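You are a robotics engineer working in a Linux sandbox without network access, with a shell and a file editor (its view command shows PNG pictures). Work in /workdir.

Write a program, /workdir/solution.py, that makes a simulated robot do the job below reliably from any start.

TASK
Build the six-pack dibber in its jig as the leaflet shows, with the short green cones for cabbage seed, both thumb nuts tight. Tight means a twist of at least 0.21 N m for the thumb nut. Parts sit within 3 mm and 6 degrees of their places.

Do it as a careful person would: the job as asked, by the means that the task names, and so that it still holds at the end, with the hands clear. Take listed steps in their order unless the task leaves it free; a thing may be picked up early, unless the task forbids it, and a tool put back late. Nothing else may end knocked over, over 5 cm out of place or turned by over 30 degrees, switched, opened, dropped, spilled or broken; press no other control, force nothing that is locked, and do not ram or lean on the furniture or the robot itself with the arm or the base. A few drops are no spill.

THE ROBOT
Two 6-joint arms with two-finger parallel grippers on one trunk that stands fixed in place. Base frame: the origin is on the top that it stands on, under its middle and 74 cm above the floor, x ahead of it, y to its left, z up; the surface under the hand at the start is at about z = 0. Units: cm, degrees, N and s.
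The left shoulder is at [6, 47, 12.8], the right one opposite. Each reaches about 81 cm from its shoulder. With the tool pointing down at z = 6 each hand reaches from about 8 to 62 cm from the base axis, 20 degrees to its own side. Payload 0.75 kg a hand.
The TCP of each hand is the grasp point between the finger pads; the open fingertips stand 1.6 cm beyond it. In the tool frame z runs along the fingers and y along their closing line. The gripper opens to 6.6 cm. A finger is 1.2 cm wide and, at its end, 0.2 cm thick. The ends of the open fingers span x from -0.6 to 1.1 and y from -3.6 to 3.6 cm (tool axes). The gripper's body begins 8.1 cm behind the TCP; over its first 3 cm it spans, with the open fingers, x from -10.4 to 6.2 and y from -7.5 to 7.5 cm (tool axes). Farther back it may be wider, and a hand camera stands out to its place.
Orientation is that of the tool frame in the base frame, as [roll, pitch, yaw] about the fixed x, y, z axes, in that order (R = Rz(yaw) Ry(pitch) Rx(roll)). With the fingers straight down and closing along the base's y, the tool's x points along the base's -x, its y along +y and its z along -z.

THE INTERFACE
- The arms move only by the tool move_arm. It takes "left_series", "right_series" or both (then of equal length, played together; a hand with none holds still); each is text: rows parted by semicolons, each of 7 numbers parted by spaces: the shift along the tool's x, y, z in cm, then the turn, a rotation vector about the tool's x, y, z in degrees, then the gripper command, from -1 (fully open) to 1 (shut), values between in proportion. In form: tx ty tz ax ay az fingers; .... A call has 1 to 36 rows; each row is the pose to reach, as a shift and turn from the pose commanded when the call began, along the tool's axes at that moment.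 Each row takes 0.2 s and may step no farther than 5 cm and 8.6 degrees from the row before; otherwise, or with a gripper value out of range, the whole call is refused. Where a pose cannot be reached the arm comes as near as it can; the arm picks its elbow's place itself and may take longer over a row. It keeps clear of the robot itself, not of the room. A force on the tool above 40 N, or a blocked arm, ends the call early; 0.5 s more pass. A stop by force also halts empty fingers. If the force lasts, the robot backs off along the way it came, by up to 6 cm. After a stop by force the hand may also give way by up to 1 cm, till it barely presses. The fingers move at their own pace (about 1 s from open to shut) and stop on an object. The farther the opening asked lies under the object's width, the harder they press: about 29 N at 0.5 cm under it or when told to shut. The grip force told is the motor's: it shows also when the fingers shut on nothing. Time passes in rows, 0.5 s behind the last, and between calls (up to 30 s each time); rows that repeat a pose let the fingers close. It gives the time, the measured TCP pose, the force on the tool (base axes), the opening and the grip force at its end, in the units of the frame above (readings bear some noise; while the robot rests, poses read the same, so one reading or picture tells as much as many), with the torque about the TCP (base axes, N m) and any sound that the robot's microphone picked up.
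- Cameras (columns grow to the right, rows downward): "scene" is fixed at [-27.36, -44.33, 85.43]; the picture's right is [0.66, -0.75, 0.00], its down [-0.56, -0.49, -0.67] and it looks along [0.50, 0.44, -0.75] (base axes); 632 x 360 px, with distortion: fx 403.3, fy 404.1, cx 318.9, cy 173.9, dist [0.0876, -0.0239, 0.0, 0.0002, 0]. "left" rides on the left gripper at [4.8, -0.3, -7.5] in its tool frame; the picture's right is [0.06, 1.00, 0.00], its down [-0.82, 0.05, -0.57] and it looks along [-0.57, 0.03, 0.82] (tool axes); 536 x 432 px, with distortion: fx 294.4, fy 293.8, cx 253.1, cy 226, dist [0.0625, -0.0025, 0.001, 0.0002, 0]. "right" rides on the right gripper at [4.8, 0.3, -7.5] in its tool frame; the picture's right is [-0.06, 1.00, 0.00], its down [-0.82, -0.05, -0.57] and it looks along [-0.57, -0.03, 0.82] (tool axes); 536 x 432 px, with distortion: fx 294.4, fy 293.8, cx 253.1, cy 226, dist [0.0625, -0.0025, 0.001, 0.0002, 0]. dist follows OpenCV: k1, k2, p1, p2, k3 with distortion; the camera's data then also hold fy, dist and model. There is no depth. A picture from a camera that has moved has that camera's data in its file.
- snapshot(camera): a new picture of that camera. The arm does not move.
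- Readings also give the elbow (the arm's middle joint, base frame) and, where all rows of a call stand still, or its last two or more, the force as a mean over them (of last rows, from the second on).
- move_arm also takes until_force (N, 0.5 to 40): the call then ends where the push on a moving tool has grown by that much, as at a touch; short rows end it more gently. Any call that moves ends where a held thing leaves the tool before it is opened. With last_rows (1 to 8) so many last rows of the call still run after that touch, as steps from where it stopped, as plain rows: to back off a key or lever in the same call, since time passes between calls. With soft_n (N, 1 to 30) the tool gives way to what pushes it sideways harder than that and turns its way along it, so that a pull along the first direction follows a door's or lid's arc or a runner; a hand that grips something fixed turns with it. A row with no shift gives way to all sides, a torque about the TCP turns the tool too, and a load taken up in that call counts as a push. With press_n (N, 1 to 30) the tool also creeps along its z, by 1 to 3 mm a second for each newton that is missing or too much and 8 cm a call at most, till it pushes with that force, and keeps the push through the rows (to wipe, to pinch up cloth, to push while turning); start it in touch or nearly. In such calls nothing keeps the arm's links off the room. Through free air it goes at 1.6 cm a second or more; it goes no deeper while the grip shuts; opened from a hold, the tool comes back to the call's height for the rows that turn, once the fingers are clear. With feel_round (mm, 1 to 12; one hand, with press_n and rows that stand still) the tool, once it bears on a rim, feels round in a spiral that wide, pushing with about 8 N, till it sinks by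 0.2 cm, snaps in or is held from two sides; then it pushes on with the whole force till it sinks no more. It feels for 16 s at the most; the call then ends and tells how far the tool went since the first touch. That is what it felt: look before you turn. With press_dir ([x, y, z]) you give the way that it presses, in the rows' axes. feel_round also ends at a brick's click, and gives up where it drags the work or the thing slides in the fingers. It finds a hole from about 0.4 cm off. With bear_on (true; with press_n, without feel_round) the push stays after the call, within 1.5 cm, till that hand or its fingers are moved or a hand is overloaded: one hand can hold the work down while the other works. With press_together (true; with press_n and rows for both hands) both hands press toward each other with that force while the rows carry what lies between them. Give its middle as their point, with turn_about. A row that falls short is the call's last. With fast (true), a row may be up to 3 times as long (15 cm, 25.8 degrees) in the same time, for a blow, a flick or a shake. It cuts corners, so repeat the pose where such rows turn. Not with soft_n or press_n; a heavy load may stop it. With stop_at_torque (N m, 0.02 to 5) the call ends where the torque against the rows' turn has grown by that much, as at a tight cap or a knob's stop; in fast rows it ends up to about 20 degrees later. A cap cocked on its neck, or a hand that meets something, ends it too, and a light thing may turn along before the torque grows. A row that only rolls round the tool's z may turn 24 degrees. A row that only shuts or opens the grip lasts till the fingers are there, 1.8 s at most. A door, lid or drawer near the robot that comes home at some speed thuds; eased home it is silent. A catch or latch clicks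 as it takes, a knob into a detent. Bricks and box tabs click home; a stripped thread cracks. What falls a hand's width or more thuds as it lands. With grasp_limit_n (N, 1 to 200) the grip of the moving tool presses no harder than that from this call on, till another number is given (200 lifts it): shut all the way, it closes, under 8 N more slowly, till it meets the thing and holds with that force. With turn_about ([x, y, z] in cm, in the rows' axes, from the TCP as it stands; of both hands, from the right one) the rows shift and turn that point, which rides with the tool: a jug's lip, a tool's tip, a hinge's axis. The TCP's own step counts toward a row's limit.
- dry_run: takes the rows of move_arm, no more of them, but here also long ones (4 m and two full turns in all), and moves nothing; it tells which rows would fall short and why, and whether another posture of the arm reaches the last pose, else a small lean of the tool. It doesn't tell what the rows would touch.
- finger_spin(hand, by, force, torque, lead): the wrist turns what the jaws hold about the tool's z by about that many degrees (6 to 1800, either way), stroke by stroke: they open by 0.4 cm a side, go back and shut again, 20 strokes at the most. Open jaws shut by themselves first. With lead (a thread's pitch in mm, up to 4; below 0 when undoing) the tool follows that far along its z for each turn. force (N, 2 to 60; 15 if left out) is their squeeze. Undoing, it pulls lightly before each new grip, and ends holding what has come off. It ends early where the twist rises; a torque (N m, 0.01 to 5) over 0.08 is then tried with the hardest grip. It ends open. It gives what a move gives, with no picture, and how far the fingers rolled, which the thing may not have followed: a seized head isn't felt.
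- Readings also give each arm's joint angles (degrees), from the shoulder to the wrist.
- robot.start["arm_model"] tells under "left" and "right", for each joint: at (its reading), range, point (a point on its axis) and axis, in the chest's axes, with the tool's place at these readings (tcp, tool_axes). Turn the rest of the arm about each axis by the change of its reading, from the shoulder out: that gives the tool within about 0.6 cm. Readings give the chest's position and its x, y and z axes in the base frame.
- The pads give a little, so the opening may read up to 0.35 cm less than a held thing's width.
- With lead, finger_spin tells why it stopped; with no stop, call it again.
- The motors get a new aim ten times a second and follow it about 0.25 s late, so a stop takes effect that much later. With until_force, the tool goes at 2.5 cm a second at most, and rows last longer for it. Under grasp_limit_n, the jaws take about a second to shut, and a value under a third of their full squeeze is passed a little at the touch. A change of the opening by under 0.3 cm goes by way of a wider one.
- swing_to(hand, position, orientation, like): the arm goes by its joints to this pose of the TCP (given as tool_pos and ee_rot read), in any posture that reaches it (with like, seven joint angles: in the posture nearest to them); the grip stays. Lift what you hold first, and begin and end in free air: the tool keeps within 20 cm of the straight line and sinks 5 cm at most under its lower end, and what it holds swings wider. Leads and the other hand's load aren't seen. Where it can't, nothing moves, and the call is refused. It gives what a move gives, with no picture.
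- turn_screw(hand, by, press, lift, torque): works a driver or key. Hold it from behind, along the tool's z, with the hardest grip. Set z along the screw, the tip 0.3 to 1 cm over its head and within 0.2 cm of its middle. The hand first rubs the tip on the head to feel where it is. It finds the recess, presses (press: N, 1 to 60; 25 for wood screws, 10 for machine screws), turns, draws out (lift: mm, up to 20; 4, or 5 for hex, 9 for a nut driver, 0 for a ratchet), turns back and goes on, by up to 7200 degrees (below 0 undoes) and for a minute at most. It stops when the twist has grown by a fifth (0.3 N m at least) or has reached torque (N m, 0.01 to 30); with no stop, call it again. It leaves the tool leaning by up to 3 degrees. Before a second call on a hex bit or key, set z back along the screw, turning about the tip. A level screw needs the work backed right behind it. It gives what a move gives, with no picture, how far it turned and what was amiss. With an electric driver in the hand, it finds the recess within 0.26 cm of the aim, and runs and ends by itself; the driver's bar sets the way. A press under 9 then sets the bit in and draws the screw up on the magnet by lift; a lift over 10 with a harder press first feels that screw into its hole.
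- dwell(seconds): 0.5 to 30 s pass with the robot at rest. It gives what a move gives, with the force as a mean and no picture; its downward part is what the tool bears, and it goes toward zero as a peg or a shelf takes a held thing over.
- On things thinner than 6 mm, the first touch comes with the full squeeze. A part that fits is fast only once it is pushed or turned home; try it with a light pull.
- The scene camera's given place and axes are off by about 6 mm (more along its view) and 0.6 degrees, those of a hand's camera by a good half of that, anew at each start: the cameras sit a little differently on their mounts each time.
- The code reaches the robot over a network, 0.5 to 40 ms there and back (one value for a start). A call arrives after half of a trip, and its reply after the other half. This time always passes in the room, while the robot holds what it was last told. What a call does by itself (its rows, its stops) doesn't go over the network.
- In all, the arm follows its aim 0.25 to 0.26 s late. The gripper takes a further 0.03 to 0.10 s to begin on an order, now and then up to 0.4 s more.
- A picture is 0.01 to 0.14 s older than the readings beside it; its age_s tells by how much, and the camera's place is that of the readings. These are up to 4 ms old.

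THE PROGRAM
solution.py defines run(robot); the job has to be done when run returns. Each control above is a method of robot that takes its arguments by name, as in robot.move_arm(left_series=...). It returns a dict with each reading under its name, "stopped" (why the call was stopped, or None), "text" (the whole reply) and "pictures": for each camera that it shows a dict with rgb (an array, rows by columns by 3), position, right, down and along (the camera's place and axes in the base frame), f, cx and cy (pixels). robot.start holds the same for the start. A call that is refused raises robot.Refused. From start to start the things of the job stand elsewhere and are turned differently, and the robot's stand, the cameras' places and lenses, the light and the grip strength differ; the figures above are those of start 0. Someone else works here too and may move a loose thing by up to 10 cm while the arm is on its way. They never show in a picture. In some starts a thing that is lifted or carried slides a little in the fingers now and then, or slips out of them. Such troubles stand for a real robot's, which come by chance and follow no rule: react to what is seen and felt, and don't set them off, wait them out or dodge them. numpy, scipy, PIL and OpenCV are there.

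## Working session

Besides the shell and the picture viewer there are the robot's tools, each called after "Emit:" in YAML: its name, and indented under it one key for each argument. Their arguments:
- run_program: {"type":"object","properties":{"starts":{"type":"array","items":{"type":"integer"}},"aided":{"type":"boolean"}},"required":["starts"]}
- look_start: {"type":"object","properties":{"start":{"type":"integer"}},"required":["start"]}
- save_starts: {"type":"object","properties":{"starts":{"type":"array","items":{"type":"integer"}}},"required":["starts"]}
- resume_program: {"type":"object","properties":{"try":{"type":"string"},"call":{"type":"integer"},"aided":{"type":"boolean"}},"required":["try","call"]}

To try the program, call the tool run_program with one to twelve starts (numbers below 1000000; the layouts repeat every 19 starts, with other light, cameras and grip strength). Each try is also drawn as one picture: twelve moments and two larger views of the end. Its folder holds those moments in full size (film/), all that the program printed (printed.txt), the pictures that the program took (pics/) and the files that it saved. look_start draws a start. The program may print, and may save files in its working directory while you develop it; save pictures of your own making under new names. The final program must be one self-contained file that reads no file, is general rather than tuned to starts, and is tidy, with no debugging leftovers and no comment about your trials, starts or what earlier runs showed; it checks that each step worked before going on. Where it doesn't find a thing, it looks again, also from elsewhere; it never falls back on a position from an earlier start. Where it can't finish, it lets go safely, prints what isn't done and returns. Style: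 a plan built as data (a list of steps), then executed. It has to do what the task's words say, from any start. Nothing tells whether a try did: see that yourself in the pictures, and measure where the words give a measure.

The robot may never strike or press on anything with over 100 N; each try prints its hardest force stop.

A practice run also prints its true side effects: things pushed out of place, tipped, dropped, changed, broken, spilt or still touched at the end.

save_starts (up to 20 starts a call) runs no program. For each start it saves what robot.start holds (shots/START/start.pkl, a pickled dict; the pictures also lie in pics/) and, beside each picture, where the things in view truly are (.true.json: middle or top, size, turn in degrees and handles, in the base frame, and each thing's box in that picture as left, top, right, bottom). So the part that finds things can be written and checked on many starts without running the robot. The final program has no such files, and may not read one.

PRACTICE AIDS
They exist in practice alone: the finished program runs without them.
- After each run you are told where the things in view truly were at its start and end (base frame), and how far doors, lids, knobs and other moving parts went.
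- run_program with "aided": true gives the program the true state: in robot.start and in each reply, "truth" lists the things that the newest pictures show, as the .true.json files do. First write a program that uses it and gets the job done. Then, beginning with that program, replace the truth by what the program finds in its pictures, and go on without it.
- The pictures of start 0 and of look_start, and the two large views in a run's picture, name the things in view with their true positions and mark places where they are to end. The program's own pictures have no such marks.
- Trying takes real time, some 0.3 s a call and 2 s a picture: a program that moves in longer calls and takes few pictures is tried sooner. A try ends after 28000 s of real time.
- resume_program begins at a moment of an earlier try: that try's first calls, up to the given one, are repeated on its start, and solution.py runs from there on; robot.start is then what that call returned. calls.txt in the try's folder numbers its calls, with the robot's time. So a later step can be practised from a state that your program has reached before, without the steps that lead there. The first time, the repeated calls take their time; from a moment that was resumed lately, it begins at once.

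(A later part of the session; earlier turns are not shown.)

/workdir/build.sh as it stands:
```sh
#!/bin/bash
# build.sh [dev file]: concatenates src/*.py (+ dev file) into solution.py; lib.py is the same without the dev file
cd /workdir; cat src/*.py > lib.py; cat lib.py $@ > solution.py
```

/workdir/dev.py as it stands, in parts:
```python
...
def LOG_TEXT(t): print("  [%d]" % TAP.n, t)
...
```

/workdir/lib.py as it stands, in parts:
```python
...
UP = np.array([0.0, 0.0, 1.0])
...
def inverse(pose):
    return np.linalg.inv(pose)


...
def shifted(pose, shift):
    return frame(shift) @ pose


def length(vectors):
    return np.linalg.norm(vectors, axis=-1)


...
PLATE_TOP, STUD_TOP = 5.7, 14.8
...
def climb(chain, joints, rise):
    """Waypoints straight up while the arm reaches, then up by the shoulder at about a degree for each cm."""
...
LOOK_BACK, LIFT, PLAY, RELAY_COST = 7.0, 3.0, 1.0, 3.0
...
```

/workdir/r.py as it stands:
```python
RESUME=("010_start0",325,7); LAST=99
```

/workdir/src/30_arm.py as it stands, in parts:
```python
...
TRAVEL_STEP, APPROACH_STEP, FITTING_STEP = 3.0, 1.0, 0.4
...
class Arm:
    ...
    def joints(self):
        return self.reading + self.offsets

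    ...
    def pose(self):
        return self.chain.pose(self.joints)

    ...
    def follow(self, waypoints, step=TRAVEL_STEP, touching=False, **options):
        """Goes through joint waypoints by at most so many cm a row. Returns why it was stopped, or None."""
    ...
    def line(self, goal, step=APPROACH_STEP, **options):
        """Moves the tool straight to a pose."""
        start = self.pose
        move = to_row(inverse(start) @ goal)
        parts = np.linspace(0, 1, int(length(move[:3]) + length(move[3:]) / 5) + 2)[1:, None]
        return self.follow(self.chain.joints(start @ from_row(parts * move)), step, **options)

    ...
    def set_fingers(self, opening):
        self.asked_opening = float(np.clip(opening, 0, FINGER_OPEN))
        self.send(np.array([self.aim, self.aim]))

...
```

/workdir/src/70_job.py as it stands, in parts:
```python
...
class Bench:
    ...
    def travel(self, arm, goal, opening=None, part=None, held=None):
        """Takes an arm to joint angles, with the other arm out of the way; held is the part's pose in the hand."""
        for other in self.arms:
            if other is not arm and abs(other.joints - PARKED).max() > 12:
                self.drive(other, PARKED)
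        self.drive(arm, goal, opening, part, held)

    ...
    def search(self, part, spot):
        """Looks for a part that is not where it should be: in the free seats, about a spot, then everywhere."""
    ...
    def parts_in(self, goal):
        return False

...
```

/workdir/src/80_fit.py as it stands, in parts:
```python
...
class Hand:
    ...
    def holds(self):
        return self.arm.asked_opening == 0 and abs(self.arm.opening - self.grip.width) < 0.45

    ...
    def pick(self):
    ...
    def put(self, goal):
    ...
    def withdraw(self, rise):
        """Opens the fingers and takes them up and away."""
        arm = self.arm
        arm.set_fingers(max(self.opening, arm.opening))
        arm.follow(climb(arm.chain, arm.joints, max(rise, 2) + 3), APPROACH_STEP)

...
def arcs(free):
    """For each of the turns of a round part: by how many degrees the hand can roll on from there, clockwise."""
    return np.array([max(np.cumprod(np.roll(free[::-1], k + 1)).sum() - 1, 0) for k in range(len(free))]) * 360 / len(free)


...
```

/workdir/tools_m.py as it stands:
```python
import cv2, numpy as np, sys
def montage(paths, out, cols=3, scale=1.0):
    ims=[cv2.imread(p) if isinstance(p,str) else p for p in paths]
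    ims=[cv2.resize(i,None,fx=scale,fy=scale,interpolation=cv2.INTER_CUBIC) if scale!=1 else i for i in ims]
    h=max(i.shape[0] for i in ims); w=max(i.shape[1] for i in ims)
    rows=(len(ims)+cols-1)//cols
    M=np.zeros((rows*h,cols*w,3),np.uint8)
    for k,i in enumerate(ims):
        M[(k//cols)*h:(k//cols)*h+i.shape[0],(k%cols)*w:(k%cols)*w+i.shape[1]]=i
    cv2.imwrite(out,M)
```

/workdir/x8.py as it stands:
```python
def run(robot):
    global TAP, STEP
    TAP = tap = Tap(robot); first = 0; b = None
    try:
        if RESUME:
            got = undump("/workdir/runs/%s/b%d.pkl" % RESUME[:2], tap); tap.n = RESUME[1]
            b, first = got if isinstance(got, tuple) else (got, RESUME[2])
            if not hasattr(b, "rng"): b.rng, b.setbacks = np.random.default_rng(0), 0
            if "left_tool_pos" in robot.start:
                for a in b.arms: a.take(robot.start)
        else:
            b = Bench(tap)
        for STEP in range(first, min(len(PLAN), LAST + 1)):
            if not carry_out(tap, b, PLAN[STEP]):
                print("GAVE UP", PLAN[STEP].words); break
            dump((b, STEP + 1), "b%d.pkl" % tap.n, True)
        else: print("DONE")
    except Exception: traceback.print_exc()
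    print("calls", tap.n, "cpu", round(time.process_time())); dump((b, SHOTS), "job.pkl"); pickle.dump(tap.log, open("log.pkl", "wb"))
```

```bash
cd /workdir && cat src/45_parts.py src/50_routes.py src/55_grasps.py
```

```text
# ---------------------------------------------------------------- the parts

Grip = namedtuple("Grip", "tool width tilt cost seats")
Grip.__doc__ = "The tool's pose in the part's frame, and whether the part can be fitted from there."
Sign = namedtuple("Sign", "z pattern yaws least postures")
Sign.__doc__ = "How a part shows on a chart at a height, the least answer that counts, and its poses about that spot."


def grips(spots, width, overshoot, tilts, seats, easy_tilt=30):
    """Grips with the fingertips so far beyond a spot, tilted about their closing line but reaching no lower."""
    holds = []
    for spot in spots:
        for tilt in tilts:
            rise = max(0, 0.55 * abs(np.sin(np.radians(tilt))) - overshoot * (1 - np.cos(np.radians(tilt))))
            tool = frame(spot + rise * UP, turn(1, tilt) @ POINTING_DOWN) @ frame((-0.3, 0, overshoot - FINGERTIP))
            holds.append(Grip(tool, width, tilt, (tilt / easy_tilt) ** 2 + (spot[0] / 3) ** 2, abs(tilt) <= seats))
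    return holds


def disc_pattern(hole, radius, border):
    return lambda x, y: 2 * ((np.hypot(x, y) < radius) & (np.hypot(x, y) >= hole)) - (np.hypot(x, y) < radius + border)


class Kind:
    """A kind of part. Its pieces are (half x, half y, bottom, top); round kinds turn freely about their z."""

    def __init__(self, name, count, shade, is_round, pieces, contours, signs, holds, rests=(frame(),)):
        self.name, self.count, self.shade, self.is_round = name, count, shade, is_round
        self.pieces, self.contours, self.signs, self.grips, self.rests = pieces, contours, signs, holds, rests
        self.height = max(piece[3] for piece in pieces)
        self.turns = frame(rot=turn(2, np.arange(0, 360, 15 if is_round else 180)))
        self.skin = np.concatenate([ring(x, z, count=8) if is_round else corners(x, y, z)
                                    for x, y, *ends in pieces for z in ends])

    def solids(self, pose):
        return [Solid(pose @ frame((0, 0, bottom)), x, y, top - bottom, x * self.is_round)
                for x, y, bottom, top in self.pieces]

    def spheres(self):
        """Rows of x, y, z and radius that about cover the part."""
        x, y = np.max(self.pieces, 0)[:2]
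        radius = y if self.is_round else self.height / 2 + 0.2
        spots = [np.linspace(-max(half - radius, 0), max(half - radius, 0), int(np.ceil(half / radius - 1e-6)))
                 for half in (x, y, self.height / 2)]
        return np.array([(a, b, c + self.height / 2, radius) for a in spots[0] for b in spots[1] for c in spots[2]])

    def middle(self, pose):
        return apply(pose, (0, 0, self.height / 2))

    def fit(self, views, guess, doubt, solids=(), reaches=(7, 4, 2, 2)):
        """Fits the part, turning it about its middle. Returns its pose and the share of its outline that fits."""
        middle = frame((0, 0, self.height / 2))
        contours = [contour._replace(points=contour.points - middle[:3, 3]) for contour in self.contours]
        doubt = np.multiply(doubt, (1, 1, 1, 1, 1, not self.is_round))
        pose, share, _ = fit(views, contours, guess @ middle, doubt, solids, reaches)
        return pose @ inverse(middle), share

    def locate(self, views, guess, shift, solids):
        """Fits a part that is at rest; one that stands on the bench comes out upright."""
        if lean(guess) > 0:
            guess, share = self.fit(views, guess, (shift, shift, shift, 6, 6, 4), solids)
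            if lean(guess) > 14 or abs(self.middle(guess)[2] - self.height / 2) > 0.6:
                return levelled(guess) if self.is_round else guess, share
            guess = on_bench(*apply(guess, (0, 0, 0.8 * self.height))[:2], heading(guess[:3, 0]))
        return self.fit(views, guess, (shift, shift, 0.04, 0, 0, 3), solids)


def levelled(pose):
    """The same pose of a round thing, turned about its axis till its y is level."""
    return frame(pose[:3, 3], turn(2, heading(pose[:3, 2])) @ turn(1, lean(pose)))


def bar(name, shade, half_width, height, overshoot):
    contours = [Contour("body", corners(9, half_width, 0, height), shade)] + [
        Contour("hole", ring(0.5, height, stud), "light") for stud in STUDS]
    sign = Sign(height, box_pattern(9, half_width, 1), np.arange(0, 180, 4), 0.3, frame([(0, 0, -height)]))
    spots = [(x, 0, height / 2) for x in (0, -2, 2, -4, 4)]
    return Kind(name, 1, shade, False, [(9, half_width, 0, height)], contours, [sign],
                grips(spots, 2 * half_width, overshoot, np.arange(-45, 46, 5), 35), [on_bench(0, 0, yaw) for yaw in (0, 90)])


FALLEN_CONE = np.array([frame(rot=turn(2, yaw) @ turn(1, tilt)) @ frame((0, 0, -z)) for z in (3.5, 2.7)
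                        for tilt in (0, 20, 38, 51, 64, 76, 90, 110, 180) for yaw in range(0, 360, 15)])
CONE = Kind("short cone", 6, "green", True, [(1.05, 1.05, 3, 4), (0.7, 0.7, 1.5, 3), (0.3, 0.3, 0.4, 1.5)],
            [Contour("body", np.r_[ring(1.05, 3), ring(1.05, 4)], "green"),
             Contour("body", np.r_[ring(0.7, 3), ring(0.7, 1.7), ring(0.08, 0)], "green")],
            [Sign(z, disc_pattern(0, 1.0, 0), [0], 0.55, FALLEN_CONE) for z in (3.5, 2.3, 1.1, 6.6)],
            grips([(0, 0, 3.5)], 2.1, 0.6, np.arange(-75, 76, 5), 75)
            + grips([(0, 0, 2.2)], 1.4, 0.4, (-120, -105, -90, -75, 75, 90, 105, 120), 0),
            [on_bench(0, 0, yaw) @ frame((-2.5, 0, 0.22), turn(1, 76)) for yaw in range(0, 360, 45)])
KEEPER = bar("keeper plate", "blue", 2.8, 1.2, 0.35)
HANDLE = bar("handle", "brown", 1.2, 2.0, 0.6)
SPACER = Kind("spacer", 2, "grey", True, [(1, 1, 0, 4)],
              [Contour("face", ring(1, 4), "light"), Contour("hole", ring(0.48, 4), "light")],
              [Sign(4, disc_pattern(0.45, 1, 0.5), [0], 0.3, frame([(0, 0, -4)]))],
              grips([(0, 0, 3)], 2.0, 0.9, np.arange(-60, 61, 5), 50))
NUT = Kind("thumb nut", 2, "black", True, [(1.6, 1.6, 0, 1.8)],
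           [Contour("body", np.r_[ring(1.56, 0.65), ring(1.53, 1.75)], "dark"), Contour("hole", ring(0.39, 1.8), "light")],
           [Sign(1.3, disc_pattern(0, 1.5, 1.2), [0], 0.3, frame([(0, 0, -1.3)]))],
           grips([(0, 0, 0.9)], 3.2, 0.55, (-45, -35, -27, -20, -13, 0, 13, 20, 27, 35, 45), 20, 10))
KINDS = [CONE, KEEPER, SPACER, HANDLE, NUT]


class Part:
    def __init__(self, kind, pose):
        self.kind, self.pose, self.seat = kind, pose, None

    @property
    def middle(self):
        return self.kind.middle(self.pose)

    def solids(self):
        return self.kind.solids(self.pose)

    def distance(self, point):
        return min(solid.distance(point) for solid in self.solids())


def fill(views, kind, poses, solids):
    """How much of the part's shade the views show where it would be at each pose."""
    points = apply(poses, (kind.skin - (0, 0, kind.height / 2)) * 0.85 + (0, 0, kind.height / 2))
    total = weights = 0
    for view in views:
        camera = view.camera
        shown = view.shows(points.reshape(-1, 3), camera, solids).reshape(points.shape[:2])
        total = total + shown * view.shade(kind.shade, view.colours(view.pixels(points, camera)))
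        weights = weights + shown
    return (total / np.maximum(weights, 1)).mean(-1) - np.maximum(-points[..., 2].min(-1), 0)


def likeliest(views, kind, guesses, solids):
    """The few poses near the guesses that fill the part's shade best, by ever finer random search."""
    rng, middle = np.random.default_rng(0), frame((0, 0, kind.height / 2))
    for spread in (1.0, 0.7, 0.35):
        nudges = from_row(spread * rng.normal(0, (0.5, 0.5, 0.5, 10, 10, 0), (700, 6)))
        tries = guesses[np.arange(len(nudges)) % len(guesses)] @ middle @ nudges @ inverse(middle)
        guesses = tries[np.argsort(-fill(views, kind, tries, solids))[:int(20 * spread)]]
    return guesses[:3]


def showing(views, spot, solids):
    """The nearest views that show a spot."""
    return sorted((view for view in views if view.shows(spot[None], view.camera, solids)[0]),
                  key=lambda view: length(view.camera[:3, 3] - spot))[:8]


def seek(views, kind, chart, solids, known):
    """The parts of a kind that the views show on a chart, other than the known parts; the surest first."""
    peaks, found = [], []
    for sign in kind.signs:
        image = chart.merge(views, kind.shade, sign.z, solids)[0]
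        score, yaw = chart.match(image, sign.pattern, 3 if kind.is_round else 11, sign.yaws)
        peaks += [(*peak, sign) for peak in chart.peaks(score, yaw, sign.least, 1.8, kind.count + 3)]
    for score, x, y, yaw, sign in sorted(peaks, key=lambda peak: -peak[0]):
        spot, sure = np.array([x, y, sign.z]), known + [part for _, share, part in found if share > 0.7]
        about = [solid for solid in solids if solid.distance(spot) < 25]
        if any(part.distance(spot) < 1 for part in sure) or any(solid.distance(spot) < 0 for solid in about):
            continue
        near = showing(views, spot, about)
        if len(near) < 2:
            continue
        guesses = frame(spot, turn(2, yaw)) @ sign.postures
        fits = [kind.locate(near, guesses[0], 0.5, about)]
        if fits[0][1] < 0.7 and len(guesses) > 1:
            fits += [kind.locate(near, guess, 0.4, about) for guess in likeliest(near, kind, guesses, about)]
        pose, share = max(fits, key=lambda result: result[1])
        DEBUG and print(kind.name, round(score, 2), spot, len(near), round(share, 2), kind.middle(pose), lean(pose).round())
        if share > 0.45 and all(solid.distance(apply(pose, kind.skin)).min() > -0.6 for solid in about):
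            found.append((share + score / 2 + 0.03 * len(near), share, Part(kind, pose)))
    parts = []
    for _, _, part in sorted(found, key=lambda entry: -entry[0]):
        if all(other.distance(part.middle) > 0.6 for other in known + parts):
            parts.append(part)
    return parts


# ---------------------------------------------------------------- routes and viewpoints

TRAVEL_ROOM = 3.0


def room(chain, joints, spheres, solids):
    """The distance of each sphere of an arm from the bench, the solids and, for the hand, the upper arm."""
    centres, radii = chain.spheres(joints, spheres)
    out, upper_arm = centres - chain.shoulder, unit(centres[..., -1:, :] - chain.shoulder)
    own = length(out - np.clip(np.sum(out * upper_arm, -1), 0, UPPER_ARM)[..., None] * upper_arm) - 4
    own[..., len(spheres):] = np.inf
    return np.min([centres[..., 2], own] + [solid.distance(centres) for solid in solids], 0) - radii


def raised(joints, degrees):
    """The arm swung up at the shoulder, the hand kept about as it points."""
    return np.clip(joints + np.array([0, -1, 0, 0, 1, 0]) * degrees, np.minimum(JOINT_LOW, joints),
                   np.maximum(JOINT_HIGH, joints))


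def climb(chain, joints, rise):
    """Waypoints straight up while the arm reaches, then up by the shoulder at about a degree for each cm."""
    steps = np.arange(1.0, rise + 0.5)
    upright = chain.joints(shifted(chain.pose(joints), steps[:, None] * UP))
    count = int(np.cumprod(within_limits(upright) & (abs(upright - joints).max(-1) < 60)).sum())
    waypoints = list(upright[:count][::-3][::-1])
    return waypoints + ([raised(([joints] + waypoints)[-1], rise - count)] if count < len(steps) else [])


def route(chain, start, goal, spheres, solids):
    """Joint waypoints that keep their distance, which may only be less close to both ends."""
    rng, rises = np.random.default_rng(0), (0, 4, 8, 13, 19, 26)
    ups, downs = [climb(chain, start, rise) for rise in rises], [climb(chain, goal, rise)[::-1] for rise in rises]
    options = [ups[a] + downs[b] + [goal] for a, b in sorted(np.ndindex(len(rises), len(rises)), key=sum)]
    for a, b in rng.integers(0, 4, (60, 2)):
        detour = np.clip((start + goal) / 2 + rng.normal((0, -25, 20, 0, 0, 0), 20), JOINT_LOW, JOINT_HIGH)
        options.append(ups[a] + [detour] + downs[b] + [goal])
    best, best_spare = None, -np.inf
    for option in options:
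        knots = [start] + option
        path = np.vstack([np.linspace(a, b, int(abs(b - a).max() / 2) + 2) for a, b in zip(knots, knots[1:])])
        free = room(chain, path, spheres, solids).min(-1)
        gone = np.r_[0, np.cumsum(length(np.diff(chain.pose(path)[:, :3, 3], axis=0)))]
        spare = (free - np.minimum(TRAVEL_ROOM, np.minimum(free[0] + np.maximum(gone - 5, 0) / 3,
                                                           free[-1] + np.maximum(gone[-1] - gone - 5, 0) / 3))).min()
        if spare > -0.15:
            return option
        if spare > best_spare and free.min() > min(1.0, free[0], free[-1]) - 0.3:
            best, best_spare = option, spare
    if best is None:
        raise Setback("there is no clear way for the arm")
    return best


def viewpoints(arm, target, distances, count, spheres, solids, hiding, rng):
    """Joint angles, as unlike each other as can be, from which the hand camera sees the target points."""
    tries = 2500
    towards = turn(2, rng.uniform(0, 360, tries)) @ turn(1, 180 - 42 * np.sqrt(rng.random(tries)))
    cameras = frame(target.mean(0) - rng.uniform(*distances, (tries, 1)) * towards[:, :, 2],
                    towards @ turn(2, rng.uniform(0, 360, tries)) @ turn(0, -18))
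    joints = arm.chain.joints(cameras @ inverse(arm.mount))
    usable = within_limits(joints) & within_limits(joints + 6) & within_limits(joints - 6) & (abs(joints[:, 3]) < 65)
    joints, eyes = joints[usable], cameras[usable, :3, 3]
    usable = room(arm.chain, joints, spheres, solids).min(-1) > TRAVEL_ROOM + 1
    for solid in hiding:
        usable &= np.array([solid.hides(eye, target).mean() < 0.3 for eye in eyes], bool)
    joints, chosen = joints[usable], []
    weights = np.array([1, 1, 1, 1, 1, 0.4])
    while len(chosen) < min(count, len(joints)):
        chosen.append(joints[np.min([length((joints - other) * weights) for other in chosen or [joints.mean(0)]], 0).argmax()])
    return sorted(chosen, key=lambda angles: angles[5] * np.sign(-arm.joints[5]))


# ---------------------------------------------------------------- choosing how to carry a part

LOOK_BACK, LIFT, PLAY, RELAY_COST = 7.0, 3.0, 1.0, 3.0
Goal = namedtuple("Goal", "pose hover drop seat")
Goal.__doc__ = "Where a part is to be, how high above it the way down begins and how high the part is let go."
Carry = namedtuple("Carry", "cost part arm grip take goal")
Carry.__doc__ = "The next move of a part: take is its present pose, turned about its axis to suit the grip."


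def strain(arm, tools, spheres, solids):
    """The cost of taking the tool through poses (first axis): infinite if out of reach or in collision."""
    joints = arm.chain.joints(tools)
    usable = (within_limits(joints) & (joints[..., 2] - arm.offsets[2] > 25)).all(0) & (np.ptp(joints, axis=0) < 45).all(-1)
    cost = np.full(usable.shape, np.inf)
    if usable.any():
        joints, spot = joints[:, usable], tools[0][usable][0, :3, 3]
        solids = [solid for solid in solids if solid.distance(spot) < 16 + 4 * solid.half[2]]
        need = np.r_[0.07 + 0.045 * (FINGERTIP - spheres[:, 2]), [2.0] * 8]
        spare = (room(arm.chain, joints, spheres, solids) / need).min((0, 2))
        excess = np.stack([(48 - joints[..., 2]) / 12, (joints[..., 2] - 150) / 12, (abs(joints[..., 3]) - 50) / 30,
                           (joints[..., 4] - 110) / 12, (35 - joints[..., 4]) / 12, (abs(joints[..., 5]) - 60) / 130])
        crowding = 2 * np.maximum(3.5 / np.maximum(spare, 1) - 1, 0)
        cost[usable] = np.where(spare > 1, crowding + (np.maximum(excess, 0).max(1) ** 2).sum(0), np.inf)
    return cost


def grip_costs(arms, kind, pose, rises, backs, solids):
    """For each arm, turn of the part and grip: the cost of being there, so much higher and so much farther back."""
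    tools = (pose @ kind.turns)[:, None] @ np.array([grip.tool for grip in kind.grips])
    tools = np.array([shifted(tools, rise * UP) for rise in rises] + [tools @ frame(-back * UP) for back in backs])
    widths, costs = np.array([grip.width for grip in kind.grips]), np.zeros((len(arms), *tools.shape[1:3]))
    for cost, arm in zip(costs, arms):
        for width in set(widths):
            cost[:, widths == width] = strain(arm, tools[:, :, widths == width], hand_spheres(width + PLAY), solids)
    return costs


def way_down(goal):
    return np.linspace(goal.drop, goal.hover, int((goal.hover - goal.drop) / 2.5) + 2)


def plan_carry(arms, parts, goals, solids, rests, dislike):
    """Shares out the goals among the parts and returns the best move to make now, if need be to one of the rests.

    solids(part) lists all that is in the way of that part; rests() lists free places on the bench;
    dislike is an added cost for each arm, turn of the part and grip.
    """
    kind = parts[0].kind
    own = np.array([grip.cost for grip in kind.grips])
    unfit = np.array([0 if grip.seats else np.inf for grip in kind.grips])

    def taking(pose, part):
        return grip_costs(arms, kind, pose, (0, LIFT), (LOOK_BACK / 3, LOOK_BACK), solids(part)) + own + dislike

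    def putting(goal):
        costs = grip_costs(arms, kind, goal.pose, way_down(goal), (), solids(parts[0] if len(parts) == 1 else None))
        return costs.min(1) + (0 if goal.seat is None else unfit)

    def table(takes, puts):
        return np.array([[(take.min(1) + put).min() for put in puts] for take in takes])

    takes, puts = [taking(part.pose, part) for part in parts], [putting(goal) for goal in goals]
    totals, stops = table(takes, puts)[:, None], list(goals)
    if totals[:, 0][linear_sum_assignment(np.minimum(totals[:, 0], 99))].max() > 2 * RELAY_COST:
        stops += rests()
        puts += [putting(rest) for rest in stops[len(goals):]]
        onward = table([taking(rest.pose, parts[0]) for rest in stops[len(goals):]], puts) + RELAY_COST
        if onward.size:
            direct, between = onward[:, :len(goals)], onward[:, len(goals):]
            remaining = np.minimum(direct, (between[:, :, None] + direct).min(1))
            totals = np.concatenate([totals, table(takes, puts[len(goals):])[:, :, None] + remaining], 1)
    p, g = min(zip(*linear_sum_assignment(np.minimum(totals.min(1), 99))), key=lambda pair: totals[pair[0], :, pair[1]].min())
    via = totals[p, :, g].argmin()
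    stop = len(goals) + via - 1 if via else g
    costs = takes[p] + puts[stop][:, None]
    a, t, h = np.unravel_index(costs.argmin(), costs.shape)
    if not np.isfinite(totals[p, via, g]):
        raise Setback(f"no hand can bring a {kind.name} to its place")
    return Carry(totals[p, via, g], parts[p], arms[a], kind.grips[h], parts[p].pose @ kind.turns[t], stops[stop])


def free_rests(kind, solids):
    """Places on the bench with room about them, where both hands can best reach."""
    spots = np.array([(x, y, 1) for x in range(8, 53, 2) for y in range(-30, 31, 2)], float)
    span = np.hypot(spots[:, 0] - 6, abs(spots[:, 1]) + 47)
    rests = []
    for rest in kind.rests:
        points = spots[:, None] + apply(rest, kind.spheres()[:, :3])
        free = np.min([solid.distance(points).min(1) for solid in solids], 0) - kind.spheres()[0, 3]
        merit = np.where(free > 1.5, np.minimum(free, 7) - 0.6 * np.maximum(span - 51, 0), -np.inf)
        for _ in range(2 if len(kind.rests) > 2 else 4):
            if np.isfinite(merit.max()):
                spot = spots[merit.argmax()]
                rests.append(Goal(shifted(rest, spot - UP), LIFT, 0.1, None))
                merit[length(spots - spot) < 12] = -np.inf
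    return rests
```

```bash
cd /workdir && cat src/70_job.py src/80_fit.py
```

```text
# ---------------------------------------------------------------- the bench

PARKED = np.array([0.0, -22, 92, 0, 110, 0])
SURVEY = np.array([[7, 4, 82, -16, 106, -56], [85, -38, 118, -29, 111, -73], [29, 11, 52, -14, 102, -140],
                   [91, -21, 95, -20, 72, -149], [104, -14, 83, 5, 112, 76], [39, -11, 90, 24, 69, 142],
                   [34, 14, 50, 38, 98, 121], [22, 18, 46, 36, 107, 111]], float)
SEEN = 0.55


def seats(jig, kind):
    """Where the parts of a kind go."""
    if kind is CONE:
        return [Goal(jig @ frame((*hole, PLATE_TOP - 3)), 3.8, 0.4, i) for i, hole in enumerate(HOLES)]
    z, drop = {KEEPER: (6.7, 0.2), SPACER: (7.9, 0.2), HANDLE: (11.9, 0.2), NUT: (STUD_TOP - 0.15, -0.3)}[kind]
    return [Goal(jig @ frame((*spot, z)), STUD_TOP + 0.6 - z, drop, i)
            for i, spot in enumerate(STUDS if kind.is_round else [(0, 0)])]


class Bench:
    """What is known of the bench, and the ways to learn more and to move the arms over it."""

    def __init__(self, robot):
        self.arms = [Arm(robot, "left"), Arm(robot, "right")]
        self.jig = self.leaflet = self.block = None
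        self.views, self.plate_traces, self.parts = [], [], []
        self.rng, self.setbacks = np.random.default_rng(0), 0

    def hiding(self):
        """The known things that are not parts."""
        solids = list(ROBOT_SOLIDS)
        solids += jig_solids(self.jig) if self.jig is not None else []
        solids += leaflet_solids(self.leaflet) if self.leaflet is not None else []
        return solids + ([Solid(self.block, 9.5, 5, BLOCK_TOP)] if self.block is not None else [])

    def in_sight(self, but=None):
        return self.hiding() + [solid for part in self.parts if part is not but for solid in part.solids()]

    def obstacles(self, but=None):
        solids = self.in_sight(but) + KEPT_FREE + (UNSEEN_SOLIDS[1:] if self.leaflet is None else [])
        return solids + ([Solid(self.block, 8.2, 3.6, BLOCK_TOP + 1)] if self.block is not None else UNSEEN_SOLIDS[:1])

    def loose(self, kind):
        return [part for part in self.parts if part.kind is kind and part.seat is None]

    def seated(self, kind):
        return [part for part in self.parts if part.kind is kind and part.seat is not None]

    def missing(self, kind):
        return kind.count - sum(part.kind is kind for part in self.parts)

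    def free_seats(self, kind):
        return [goal for goal in seats(self.jig, kind) if goal.seat not in [part.seat for part in self.seated(kind)]]

    def travel(self, arm, goal, opening=None, part=None, held=None):
        """Takes an arm to joint angles, with the other arm out of the way; held is the part's pose in the hand."""
        for other in self.arms:
            if other is not arm and abs(other.joints - PARKED).max() > 12:
                self.drive(other, PARKED)
        self.drive(arm, goal, opening, part, held)

    def drive(self, arm, goal, opening=None, part=None, held=None):
        spheres = hand_spheres(arm.opening)
        if opening is not None:
            spheres = np.r_[spheres, hand_spheres(opening)]
        if part is not None:
            load = part.kind.spheres()
            spheres = np.r_[spheres, np.c_[apply(held, load[:, :3]), load[:, 3]]]
        waypoints = route(arm.chain, arm.joints, goal, spheres, self.obstacles(part))
        arm.reset_aim()
        arm.asked_opening = arm.asked_opening if opening is None else opening
        stopped = arm.follow(waypoints)
        if stopped:
            raise Setback(stopped)

    def look_from(self, arm, places):
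        views = []
        for joints in places:
            self.travel(arm, joints, FINGER_OPEN)
            views.append(arm.look())
        return views

    def viewpoints(self, arm, target, distances, count, hiding=()):
        return viewpoints(arm, target, distances, count, hand_spheres(FINGER_OPEN), self.obstacles(), hiding, self.rng)

    def survey(self):
        """Views of the whole bench; from the second time on, from somewhat other places."""
        views, varied = [], bool(self.views)
        for arm in self.arms:
            places = np.clip(SURVEY + varied * self.rng.normal(0, (8, 2, 2, 8, 4, 25), SURVEY.shape), JOINT_LOW, JOINT_HIGH)
            free = room(arm.chain, places, hand_spheres(FINGER_OPEN), self.obstacles()).min(-1) > TRAVEL_ROOM
            views += self.look_from(arm, np.where(free[:, None], places, SURVEY))
        return views

    def look_about(self, spot):
        arm = self.arms[int(spot[1] < 0)]
        return self.look_from(arm, self.viewpoints(arm, ring(5, spot[2], spot, 8), (24, 34), 5, self.hiding()))

    def follow_plate(self, view):
        """The plate has some play in the jig."""
        pose, share, (trace,) = fit([view], PLATE_CONTOURS, self.jig, (0.15, 0.15, 0, 0, 0, 0.5), stud_solids(self.jig)
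                                    + [solid for part in self.parts for solid in part.solids()])
        if share > 0.7 and trace.sought.sum() > 60:
            for part in self.parts:
                if part.seat is not None:
                    part.pose = pose @ inverse(self.jig) @ part.pose
            self.jig = pose

    def review(self, views):
        """Brings all that is loose up to date with new views."""
        if self.block is not None and len(showing(views, apply(self.block, (0, 0, BLOCK_TOP + 0.1)), self.hiding())) > 1:
            self.block = None
        if self.block is None:
            self.block = find_block(views, self.hiding(), self.jig)
        for part in [part for part in self.parts if part.seat is None]:
            near = showing(views, part.middle, self.in_sight(part))
            if len(near) > 1 and part.kind.locate(near, part.pose, 0.02, self.in_sight(part))[1] < SEEN - 0.1:
                self.parts.remove(part)
        chart = Chart((-15, -58), (72, 58))
        for kind in KINDS:
            if self.missing(kind):
                solids = self.hiding() + [solid for part in self.parts if part.seat is not None for solid in part.solids()]
                self.parts += seek(views, kind, chart, solids, self.parts)[:self.missing(kind)]
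        LOG_PARTS(self, views)

    def search(self, part, spot):
        """Looks for a part that is not where it should be: in the free seats, about a spot, then everywhere."""
        self.parts.remove(part)
        views = self.look_about(spot)
        for goal in self.free_seats(part.kind):
            near = showing(views, apply(goal.pose, (0, 0, part.kind.height + 1)), self.hiding())
            if near and not self.parts_in(goal) and self.check_seat(part, goal, near):
                self.parts.append(part)
                break
        self.review(views)
        if any(self.missing(kind) for kind in KINDS):
            self.review(self.survey() + views)

    def parts_in(self, goal):
        return False

    def check_seat(self, part, goal, views):
        """Takes the part as seated if the views show it so."""
        pose, share = part.kind.fit(views, goal.pose, (0.1, 0.1, 0.15, 0.7, 0.7, 0.7), self.in_sight(part))
        LOG("placed", views[0], part.kind, pose, share, goal.pose)
        if share < SEEN or length(part.kind.middle(pose) - part.kind.middle(goal.pose)) > 0.5 or lean(pose) > 6:
            return False
        part.pose, part.seat = goal.pose, goal.seat
        return True


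# ---------------------------------------------------------------- handling the parts

class Hand:
    """An arm at work on one part."""

    def __init__(self, bench, part, arm, grip):
        self.bench, self.part, self.kind, self.arm, self.grip = bench, part, part.kind, arm, grip
        self.held, self.share = inverse(grip.tool), None
        self.opening = min(grip.width + PLAY, FINGER_OPEN)

    def holds(self):
        return self.arm.asked_opening == 0 and abs(self.arm.opening - self.grip.width) < 0.45

    def tool_for(self, pose, rise=0.0):
        return shifted(pose, rise * UP) @ inverse(self.held)

    def approach(self):
        """Sees the part from close by, and brings the open fingers around it."""
        arm, part = self.arm, self.part
        self.bench.travel(arm, arm.chain.joints(self.tool_for(part.pose) @ frame(-LOOK_BACK * UP)), self.opening)
        view = arm.look()
        doubt = (0.4, 0.4, 0, 0, 0, 2) if lean(part.pose) < 0.1 else (0.1, 0.2, 0.1, 2, 2, 2)
        pose, share = self.kind.fit([view], part.pose, doubt, self.bench.in_sight(part), (12, 7, 4, 2))
        LOG("before", view, self.kind, pose, share, part.pose)
        if share < SEEN:
            raise Setback(f"the {self.kind.name} is not where it was")
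        part.pose, grasp = pose, self.tool_for(pose)
        for goal, tolerance in ((grasp @ frame(-2.3 * UP), 0.2), (grasp, 0.08)):
            if arm.line(goal):
                raise Setback("the hand met something")
            arm.settle(goal, tolerance)

    def close(self):
        self.arm.set_fingers(0)
        if not self.holds():
            raise Setback(f"the {self.kind.name} is not in the grip")

    def pick(self):
        self.approach()
        self.close()
        error = apply(inverse(self.arm.pose), self.part.middle) - self.kind.middle(self.held)
        self.held = shifted(self.held, error * (1, 0, 1))
        self.measure()
        if self.arm.line(shifted(self.arm.pose, LIFT * UP)):
            raise Setback(f"the {self.kind.name} did not come along")
        self.measure()

    def measure(self):
        """Sees how the part sits in the fingers. Depth and tilt are taken from the picture only once it has slid."""
        if not self.holds():
            raise Setback(f"the {self.kind.name} has left the grip")
        view, solids = self.arm.look(), jig_solids(self.bench.jig)
        tool = view.camera @ inverse(self.arm.mount)
        guess = tool @ self.held
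        from_above = abs(unit(view.camera[:3, 3] - self.kind.middle(guess)) @ guess[:3, 2]) > 0.6 or not self.kind.is_round
        pose, share = self.kind.fit([view], guess, (0.2 * from_above, 0.1, 0.2 * (not from_above), 0, 0, 0.5), solids, (12, 7, 4, 2))
        moved = length(pose[:3, 3] - guess[:3, 3])
        LOG("held", view, self.kind, pose, share, guess)
        if share < SEEN or self.share is not None and (moved > 0.12 or share < self.share - 0.2):
            if self.kind is NUT:
                raise Setback("the thumb nut has slid in the fingers")
            middle = frame((0, 0, self.kind.height / 2))
            pose, share = max((self.kind.fit([view], shifted(guess, -fall * UP) @ middle @ frame(rot=turn(1, tilt)) @ inverse(middle),
                                             (0.3, 0.1, 0.3, 1, 5, 1), solids, (16, 10, 6, 3, 2))
                               for fall in (0, 0.5) for tilt in (0, -10, 10)), key=lambda result: result[1])
            LOG("slid", view, self.kind, pose, share, guess)
            if share < SEEN:
                raise Setback(f"the {self.kind.name} sits badly in the fingers")
        self.part.pose, self.held, self.share = pose, inverse(tool) @ pose, share
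        self.bench.follow_plate(view)

    def best_turn(self, goal):
        solids = self.bench.obstacles(self.part)
        tools = np.array([self.tool_for(goal.pose @ self.kind.turns, rise) for rise in way_down(goal)])
        costs = strain(self.arm, tools, hand_spheres(self.opening), solids)
        if not np.isfinite(costs.min()):
            raise Setback(f"the {self.kind.name} sits badly in the fingers")
        if self.kind is NUT and goal.seat is not None:
            costs -= arcs(np.isfinite(costs))
        return self.kind.turns[costs.argmin()], arcs(np.isfinite(costs))[costs.argmin()]

    def put(self, goal):
        arm = self.arm
        turned, arc = self.best_turn(goal)
        above = arm.chain.joints(self.tool_for(goal.pose @ turned, goal.hover))
        self.bench.travel(arm, raised(above, 3), part=self.part, held=self.held)
        arm.follow([above], APPROACH_STEP)
        for attempt in range(4):
            self.measure()
            goal = goal if goal.seat is None else seats(self.bench.jig, self.kind)[goal.seat]
            pose = shifted(goal.pose @ turned, ring(0.1 * (attempt > 1), 0)[self.bench.rng.integers(32)])
            arm.settle(self.tool_for(pose, goal.hover), 0.05 if goal.seat is not None else 0.3, self.held[:3, 3])
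            if self.lower(pose, goal):
                break
            arm.line(self.tool_for(pose, goal.hover))
        else:
            raise Setback(f"the {self.kind.name} does not go into its place")
        if self.kind is NUT and goal.seat is not None:
            self.roll(shifted(pose, goal.drop * UP), 0, arc)
        self.withdraw(goal.hover - goal.drop)
        if goal.seat is None:
            self.part.pose = goal.pose
        else:
            view = arm.look()
            self.bench.follow_plate(view)
            if not self.bench.check_seat(self.part, seats(self.bench.jig, self.kind)[goal.seat], [view]):
                raise Setback(f"the {self.kind.name} is not in its place")

    def lower(self, pose, goal):
        """Lowers the part by stages, and tells whether it went all the way."""
        for rise in sorted({max(goal.hover - 1.6, goal.drop), goal.drop}, reverse=True):
            stopped = self.arm.line(self.tool_for(pose, rise), FITTING_STEP, touching=True)
            self.measure()
            lag = (apply(self.part.pose, self.kind.skin) - apply(pose, self.kind.skin))[:, 2].max() - max(rise, 0)
            LOG_TEXT("down %.1f lag %.2f" % (rise, lag))
            if stopped or lag > 0.6 and goal.seat is not None:
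                return False
        return True

    def roll(self, pose, start, end, **options):
        """Turns the hand along a nut's thread, between two angles from the nut's pose."""
        angles = np.linspace(start, end, int(abs(end - start) / 10) + 2)[1:]
        tools = self.tool_for(pose @ frame(-PITCH / 360 * angles[:, None] * UP, turn(2, -angles)))
        return self.arm.follow(self.arm.chain.joints(tools), touching=True, **options)

    def withdraw(self, rise):
        """Opens the fingers and takes them up and away."""
        arm = self.arm
        arm.set_fingers(max(self.opening, arm.opening))
        arm.follow(climb(arm.chain, arm.joints, max(rise, 2) + 3), APPROACH_STEP)

    def carry(self, goal):
        """Moves the part to the goal. After a setback it is put back, or else looked for."""
        origin = Goal(self.part.pose, LIFT, 0.1, None)
        try:
            self.pick()
            self.put(goal)
        except Setback as setback:
            LOG_TEXT(setback)
            self.rescue(origin)
            raise

    def rescue(self, origin):
        spot = self.part.middle
        if self.holds():
            spot = self.kind.middle(origin.pose)
            ...
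        self.withdraw(3)
        self.bench.search(self.part, spot)


def arcs(free):
    """For each of the turns of a round part: by how many degrees the hand can roll on from there, clockwise."""
    return np.array([max(np.cumprod(np.roll(free[::-1], k + 1)).sum() - 1, 0) for k in range(len(free))]) * 360 / len(free)


# ---------------------------------------------------------------- the thumb nuts

PITCH, NUT_HOME = 0.125, 13.9
SNUG, TIGHT, TWIST_PER_DEGREE = 0.09, 0.29, 0.006


class Spinner(Hand):
    """A hand that turns a nut on its stud, stroke by stroke."""

    def __init__(self, bench, nut):
        poses = frame(nut.pose[:3, 3]) @ NUT.turns
        options = [(arm, grip, arcs(np.isfinite(strain(
            arm, np.array([shifted(poses @ grip.tool, rise * UP) for rise in (-0.5, 1.5)]),
            hand_spheres(grip.width + 1.3), bench.obstacles(nut))))) for arm in bench.arms for grip in NUT.grips if grip.seats]
        arm, grip, arc = max(options, key=lambda option: option[2].max() - 2 * abs(option[1].tilt))
        if not arc.max():
            raise Setback("no hand can turn the thumb nut")
        super().__init__(bench, nut, arm, grip)
        self.opening, self.arc, self.turned, nut.pose = grip.width + 1.3, arc.max(), 0, poses[arc.argmax()]

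    def regrip(self):
        """Opens, rolls back, and shuts again. Returns the twist that is read without a load."""
        arm, nut = self.arm, self.part
        if self.turned:
            arm.set_fingers(self.opening)
            arm.reset_aim()
            nut.pose = shifted(nut.pose, -min(PITCH * self.turned / 360, nut.pose[2, 3] - NUT_HOME) * UP)
            if self.roll(nut.pose, self.turned, 0):
                raise Setback("the hand met something")
            arm.settle(self.tool_for(nut.pose), 0.08)
        idle, self.turned = arm.mean_twist(), 0
        self.close()
        return idle

    def advance(self, degrees, **options):
        """Turns on by so many degrees, as far as the stroke allows. Returns why it was stopped, or None."""
        start, self.turned = self.turned, min(self.turned + degrees, self.arc)
        stopped = self.roll(self.part.pose, start, self.turned, **options)
        if stopped:
            self.turned = max((heading(self.part.pose[:3, 0]) - heading((self.arm.pose @ self.held)[:3, 0]) + 10) % 360 - 10, 1)
        if not self.holds():
            raise Setback("the thumb nut has left the grip")
        return stopped

    def run_down(self):
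        """Spins the nut till it bears on the handle."""
        for _ in range(int(4000 / self.arc)):
            idle = self.regrip()
            while self.turned < self.arc:
                stopped = self.advance(160, stop_at_torque=SNUG)
                LOG_TEXT("spin %d %.2f z %.2f %s" % (self.turned, self.arm.twist - idle, self.part.pose[2, 3], self.arm.pose[:3, 3]))
                if stopped or self.arm.twist - idle > SNUG and self.arm.mean_twist() - idle > SNUG:
                    if self.part.pose[2, 3] < NUT_HOME + 0.35:
                        return
                    break
        raise Setback("the thumb nut does not run down")

    def tighten(self):
        """Turns on by small steps till the twist is read; a fresh grip keeps the nut from rolling off the pads."""
        step, twist = 4, 0
        for _ in range(8):
            idle, most = self.regrip(), 0
            while self.turned < min(self.arc, 45) and twist > most - 0.07:
                if self.advance(step):
                    break
                twist = self.arm.mean_twist() - idle
                LOG_TEXT("tight %d %.2f w %.2f" % (self.turned, twist, self.arm.opening))
                if twist > TIGHT:
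                    return
                step, most = np.clip(0.4 * (TIGHT - twist) / TWIST_PER_DEGREE, 3, 12), max(most, twist)
        raise Setback("the thumb nut does not get tight")
```

```bash
cd /workdir && cat src/90_plan.py off.py
```

```text
# ---------------------------------------------------------------- the steps

def find_jig(bench):
    if not bench.views:
        for arm in bench.arms:
            arm.reset_aim()
            arm.line(shifted(arm.pose, (-5, 0, 7)), TRAVEL_STEP)
    views = bench.survey()
    bench.views += views
    for arm in bench.arms:
        arm.bench_colour = np.median(np.concatenate([view.rgb[view.clear > 0][::20] for view in views if view.arm is arm]), 0)
    for view in views:
        found = find_plate(view, bench.jig)
        if found:
            bench.jig = on_bench(*found[0][:2, 3], heading(found[0][:3, 0]))
            bench.plate_traces.append(found[1])
    if len(bench.plate_traces) < 2:
        raise Setback("the dibber plate is not to be seen")
    bench.jig = calibrate(bench.arms, bench.plate_traces, bench.jig)[0]
    bench.leaflet = find_leaflet(bench.views, bench.hiding())
    bench.block = find_block(bench.views, bench.hiding(), bench.jig)


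def calibrate_hands(bench):
    for arm in bench.arms[::-1]:
        for joints in bench.viewpoints(arm, apply(bench.jig, corners(4, 2, PLATE_TOP)), (18, 30), 7):
            view, = bench.look_from(arm, [joints])
            bench.views.append(view)
            _, share, (trace,) = fit([view], PLATE_CONTOURS, bench.jig, np.repeat((0.7, 2), 3),
                                     stud_solids(bench.jig), (12, 7, 4, 2, 2))
            found = (bench.jig, trace) if share > 0.6 and trace.sought.sum() > 150 else find_plate(view, bench.jig)
            if found:
                bench.plate_traces.append(found[1])
                bench.jig = calibrate(bench.arms, bench.plate_traces, bench.jig)[0]
    bench.jig, miss = calibrate(bench.arms, bench.plate_traces, bench.jig)
    LOG_TEXT("calibrated %d %.2f" % (len(bench.plate_traces), miss))
    if miss > 0.6 or min(sum(trace.view.arm is arm for trace in bench.plate_traces) for arm in bench.arms) < 6:
        raise Setback("the hands have not seen the plate well enough")


def find_parts(bench):
    bench.leaflet = None
    bench.leaflet = find_leaflet(bench.views, bench.hiding())
    bench.review(bench.views)
    if bench.leaflet is None or bench.block is None or any(bench.missing(kind) for kind in KINDS):
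        bench.views += bench.survey()
        bench.review(bench.views)


def fit_all(bench, kind):
    for _ in range(3 * kind.count + 1):
        if not bench.free_seats(kind):
            return
        if not bench.loose(kind):
            bench.review(bench.survey())
        if not bench.loose(kind):
            raise Setback(f"a {kind.name} is not to be seen")
        dislike = bench.setbacks * bench.rng.random((2, len(kind.turns), len(kind.grips)))
        carry = plan_carry(bench.arms, bench.loose(kind), bench.free_seats(kind), bench.obstacles,
                           lambda: free_rests(kind, bench.obstacles()), dislike)
        LOG_CARRY(bench, carry)
        carry.part.pose = carry.take
        Hand(bench, carry.part, carry.arm, carry.grip).carry(carry.goal)
        bench.setbacks = 0
    raise Setback(f"a {kind.name} does not get nearer to its place")


def turn_nut(bench, seat, work):
    fit_all(bench, NUT)
    nut, = [part for part in bench.seated(NUT) if part.seat == seat]
    hand = Spinner(bench, nut)
    LOG_CARRY(bench, Carry(hand.arc, nut, hand.arm, hand.grip, nut.pose, seats(bench.jig, NUT)[seat]))
    try:
        hand.approach()
        work(hand)
    finally:
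        hand.withdraw(0)


def park(bench):
    for arm in bench.arms:
        bench.drive(arm, PARKED)


Step = namedtuple("Step", "words action arguments tries")
PLAN = [
    Step("find the jig with the dibber plate", find_jig, (), 3),
    Step("calibrate the hands on the plate", calibrate_hands, (), 3),
    Step("find the parts", find_parts, (), 2),
    Step("set the six short green cones in the plate", fit_all, (CONE,), 14),
    Step("lay the keeper plate on the cones", fit_all, (KEEPER,), 8),
    Step("slide the two spacers onto the studs", fit_all, (SPACER,), 10),
    Step("lay the handle on the spacers", fit_all, (HANDLE,), 8),
    Step("start the two thumb nuts", fit_all, (NUT,), 12),
    Step("run the first thumb nut down", turn_nut, (0, Spinner.run_down), 4),
    Step("run the second thumb nut down", turn_nut, (1, Spinner.run_down), 4),
    Step("tighten the second thumb nut", turn_nut, (1, Spinner.tighten), 3),
    Step("tighten the first thumb nut", turn_nut, (0, Spinner.tighten), 3),
    Step("try the second thumb nut again", turn_nut, (1, Spinner.tighten), 3),
    Step("take the hands clear", park, (), 2),
]


def carry_out(robot, bench, step):
    for bench.setbacks in range(step.tries):
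        try:
            step.action(bench, *step.arguments)
            return True
        except (Setback, robot.Refused) as setback:
            print(f"Setback in '{step.words}': {setback}")
    return False


def run(robot):
    bench = Bench(robot)
    for index, step in enumerate(PLAN):
        if not carry_out(robot, bench, step):
            carry_out(robot, bench, PLAN[-1])
            print("Not done: " + "; ".join(step.words for step in PLAN[index:-1] or PLAN[-1:]))
            return
    print("The dibber is built and both thumb nuts are tight.")
# offline helpers: from off import *
import sys, json, glob, os
src=''.join(open(f).read() for f in sorted(glob.glob('/workdir/src/*.py')))+open('/workdir/dev.py').read()
exec(compile(src,'lib.py','exec'))
from tools_m import montage
def load(run,name='job.pkl'): return undump(glob.glob(f'/workdir/runs/{run}*')[0]+'/'+name if not os.path.isdir(f'/workdir/runs/{run}') else f'/workdir/runs/{run}/{name}')
def logof(run): return pickle.load(open(f'/workdir/runs/{run}/log.pkl','rb'))
def truth(k):
    T={}
    for f in glob.glob(f'/workdir/shots/{k%19}/pics/*.true.json'):
        d=json.load(open(f)); d=d if isinstance(d,list) else d.get('things',d)
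        for t in d: T[(t['name'],tuple(t['centre']))]=t
    return list(T.values())
def colour_chart(views,chart,z,solids=()):
    pts=np.dstack([chart.grid,np.full(chart.grid.shape[:2],z)]); tot=0; W=0
    for v in views:
        cam=v.camera; sh=v.shows(pts.reshape(-1,3),cam,solids).reshape(pts.shape[:2]); d=length(pts-cam[:3,3]); w=sh*((cam[2,3]-z)/d)**3*np.minimum(35/d,1.3)**2
        tot=tot+w[...,None]*v.colours(v.pixels(pts,cam))/v.arm.bench_colour*[140,130,115]; W=W+w
    return (tot/np.maximum(W,.02)[...,None]).clip(0,255).astype(np.uint8)[::-1,::-1,::-1].copy()
def grey(a): return cv2.cvtColor((np.clip(a,0,1)*255).astype(np.uint8)[::-1,::-1].copy(),cv2.COLOR_GRAY2BGR)
def draw(view,contours=(),pose=None,trace=None,scale=1,crop=None,gam=.8):
    im=cv2.resize((255*(view.rgb[...,::-1]/255.)**gam).astype(np.uint8),None,fx=scale,fy=scale,interpolation=cv2.INTER_CUBIC); cam=view.camera; U=[]
    for _,c,loc,_ in (view.outlines(contours,inverse(pose)@cam) if contours else []):
        if len(loc):
            u=(view.pixels(apply(pose,loc),cam)+.5)*scale-.5; U.append(u)
            for p in u: cv2.circle(im,tuple((p*16).round().astype(int)),8,(0,0,255),-1,cv2.LINE_AA,4)
    if crop:
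        c=(np.concatenate(U).mean(0) if U else np.array(im.shape[1::-1])/2).astype(int); im=cv2.copyMakeBorder(im,crop,crop,crop,crop,0); c=c.clip(0,np.array(im.shape[1::-1])-2*crop)
        im=im[c[1]:c[1]+2*crop,c[0]:c[0]+2*crop]
    return im

def old(run):
    j=load(run)
    for a in j.arms:
        if not hasattr(a,'nominal'): a.chain=a.nominal=Chain(a.side)
    j.jig,m=calibrate(j.arms,j.plate_traces,j.jig); j.block=None; j.block=find_block(j.views,j.hiding(),j.jig)
    return j
```

```bash
cd /workdir && python - <<'E'
import re
p='src/80_fit.py'; s=open(p).read()
a=s.index('    def carry(self, goal):'); b=s.index('def arcs(free):')
s=s[:a]+'''    def put_back(self):
        """Returns a part that is still held to where it was taken."""
        arm = self.arm
        if length(arm.pose[:3, 3] - self.taken[:3, 3]) > 1:
            if length(self.part.middle - self.bench.jig[:3, 3]) < 20:
                arm.follow(climb(arm.chain, arm.joints, max(STUD_TOP + 1 - self.part.pose[2, 3], 1)), APPROACH_STEP)
            self.bench.travel(arm, arm.chain.joints(shifted(self.taken, LIFT * UP)), part=self.part, held=self.held)
            arm.line(shifted(self.taken, 0.1 * UP), FITTING_STEP, touching=True)
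        self.part.pose = arm.pose @ self.held

    def carry(self, goal):
        """Moves the part to the goal. After a setback it is put back and looked for."""
        try:
            self.pick()
            self.put(goal)
        except (Setback, self.arm.robot.Refused) as setback:
            LOG_TEXT(setback)
            if self.holds():
                self.put_back()
            self.withdraw(3)
            self.bench.search(self.part, self.part.middle)
            raise


'''+s[b:]
s=s.replace("self.held, self.share = inverse(grip.tool), None","self.held, self.taken, self.share = inverse(grip.tool), None, None")
s=s.replace("""        self.arm.set_fingers(0)
        if not self.holds():""","""        self.arm.set_fingers(0)
        self.taken = self.arm.pose
        if not self.holds():""")
open(p,'w').write(s)
p='src/70_job.py'; s=open(p).read()
s=s.replace("if near and not self.parts_in(goal) and self.check_seat","if near and self.check_seat").replace('''    def parts_in(self, goal):
        return False

''','')
open(p,'w').write(s)
E
echo 'RESUME=None; LAST=99' > r.py; ./build.sh dev.py r.py x8.py; python -c "import solution"; ls runs
```

```text
002_start0
003_start0
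003_start10
003_start13
004_start13
005_start13
005_start19
005_start8
006_start19
007_start3
007_start8
008_start0
009_start0
010_start0
011_start0
012_start0
013_start0
014_start0
015_start0
016_start0
017_start0
018_start0
019_start0
020_start0
```

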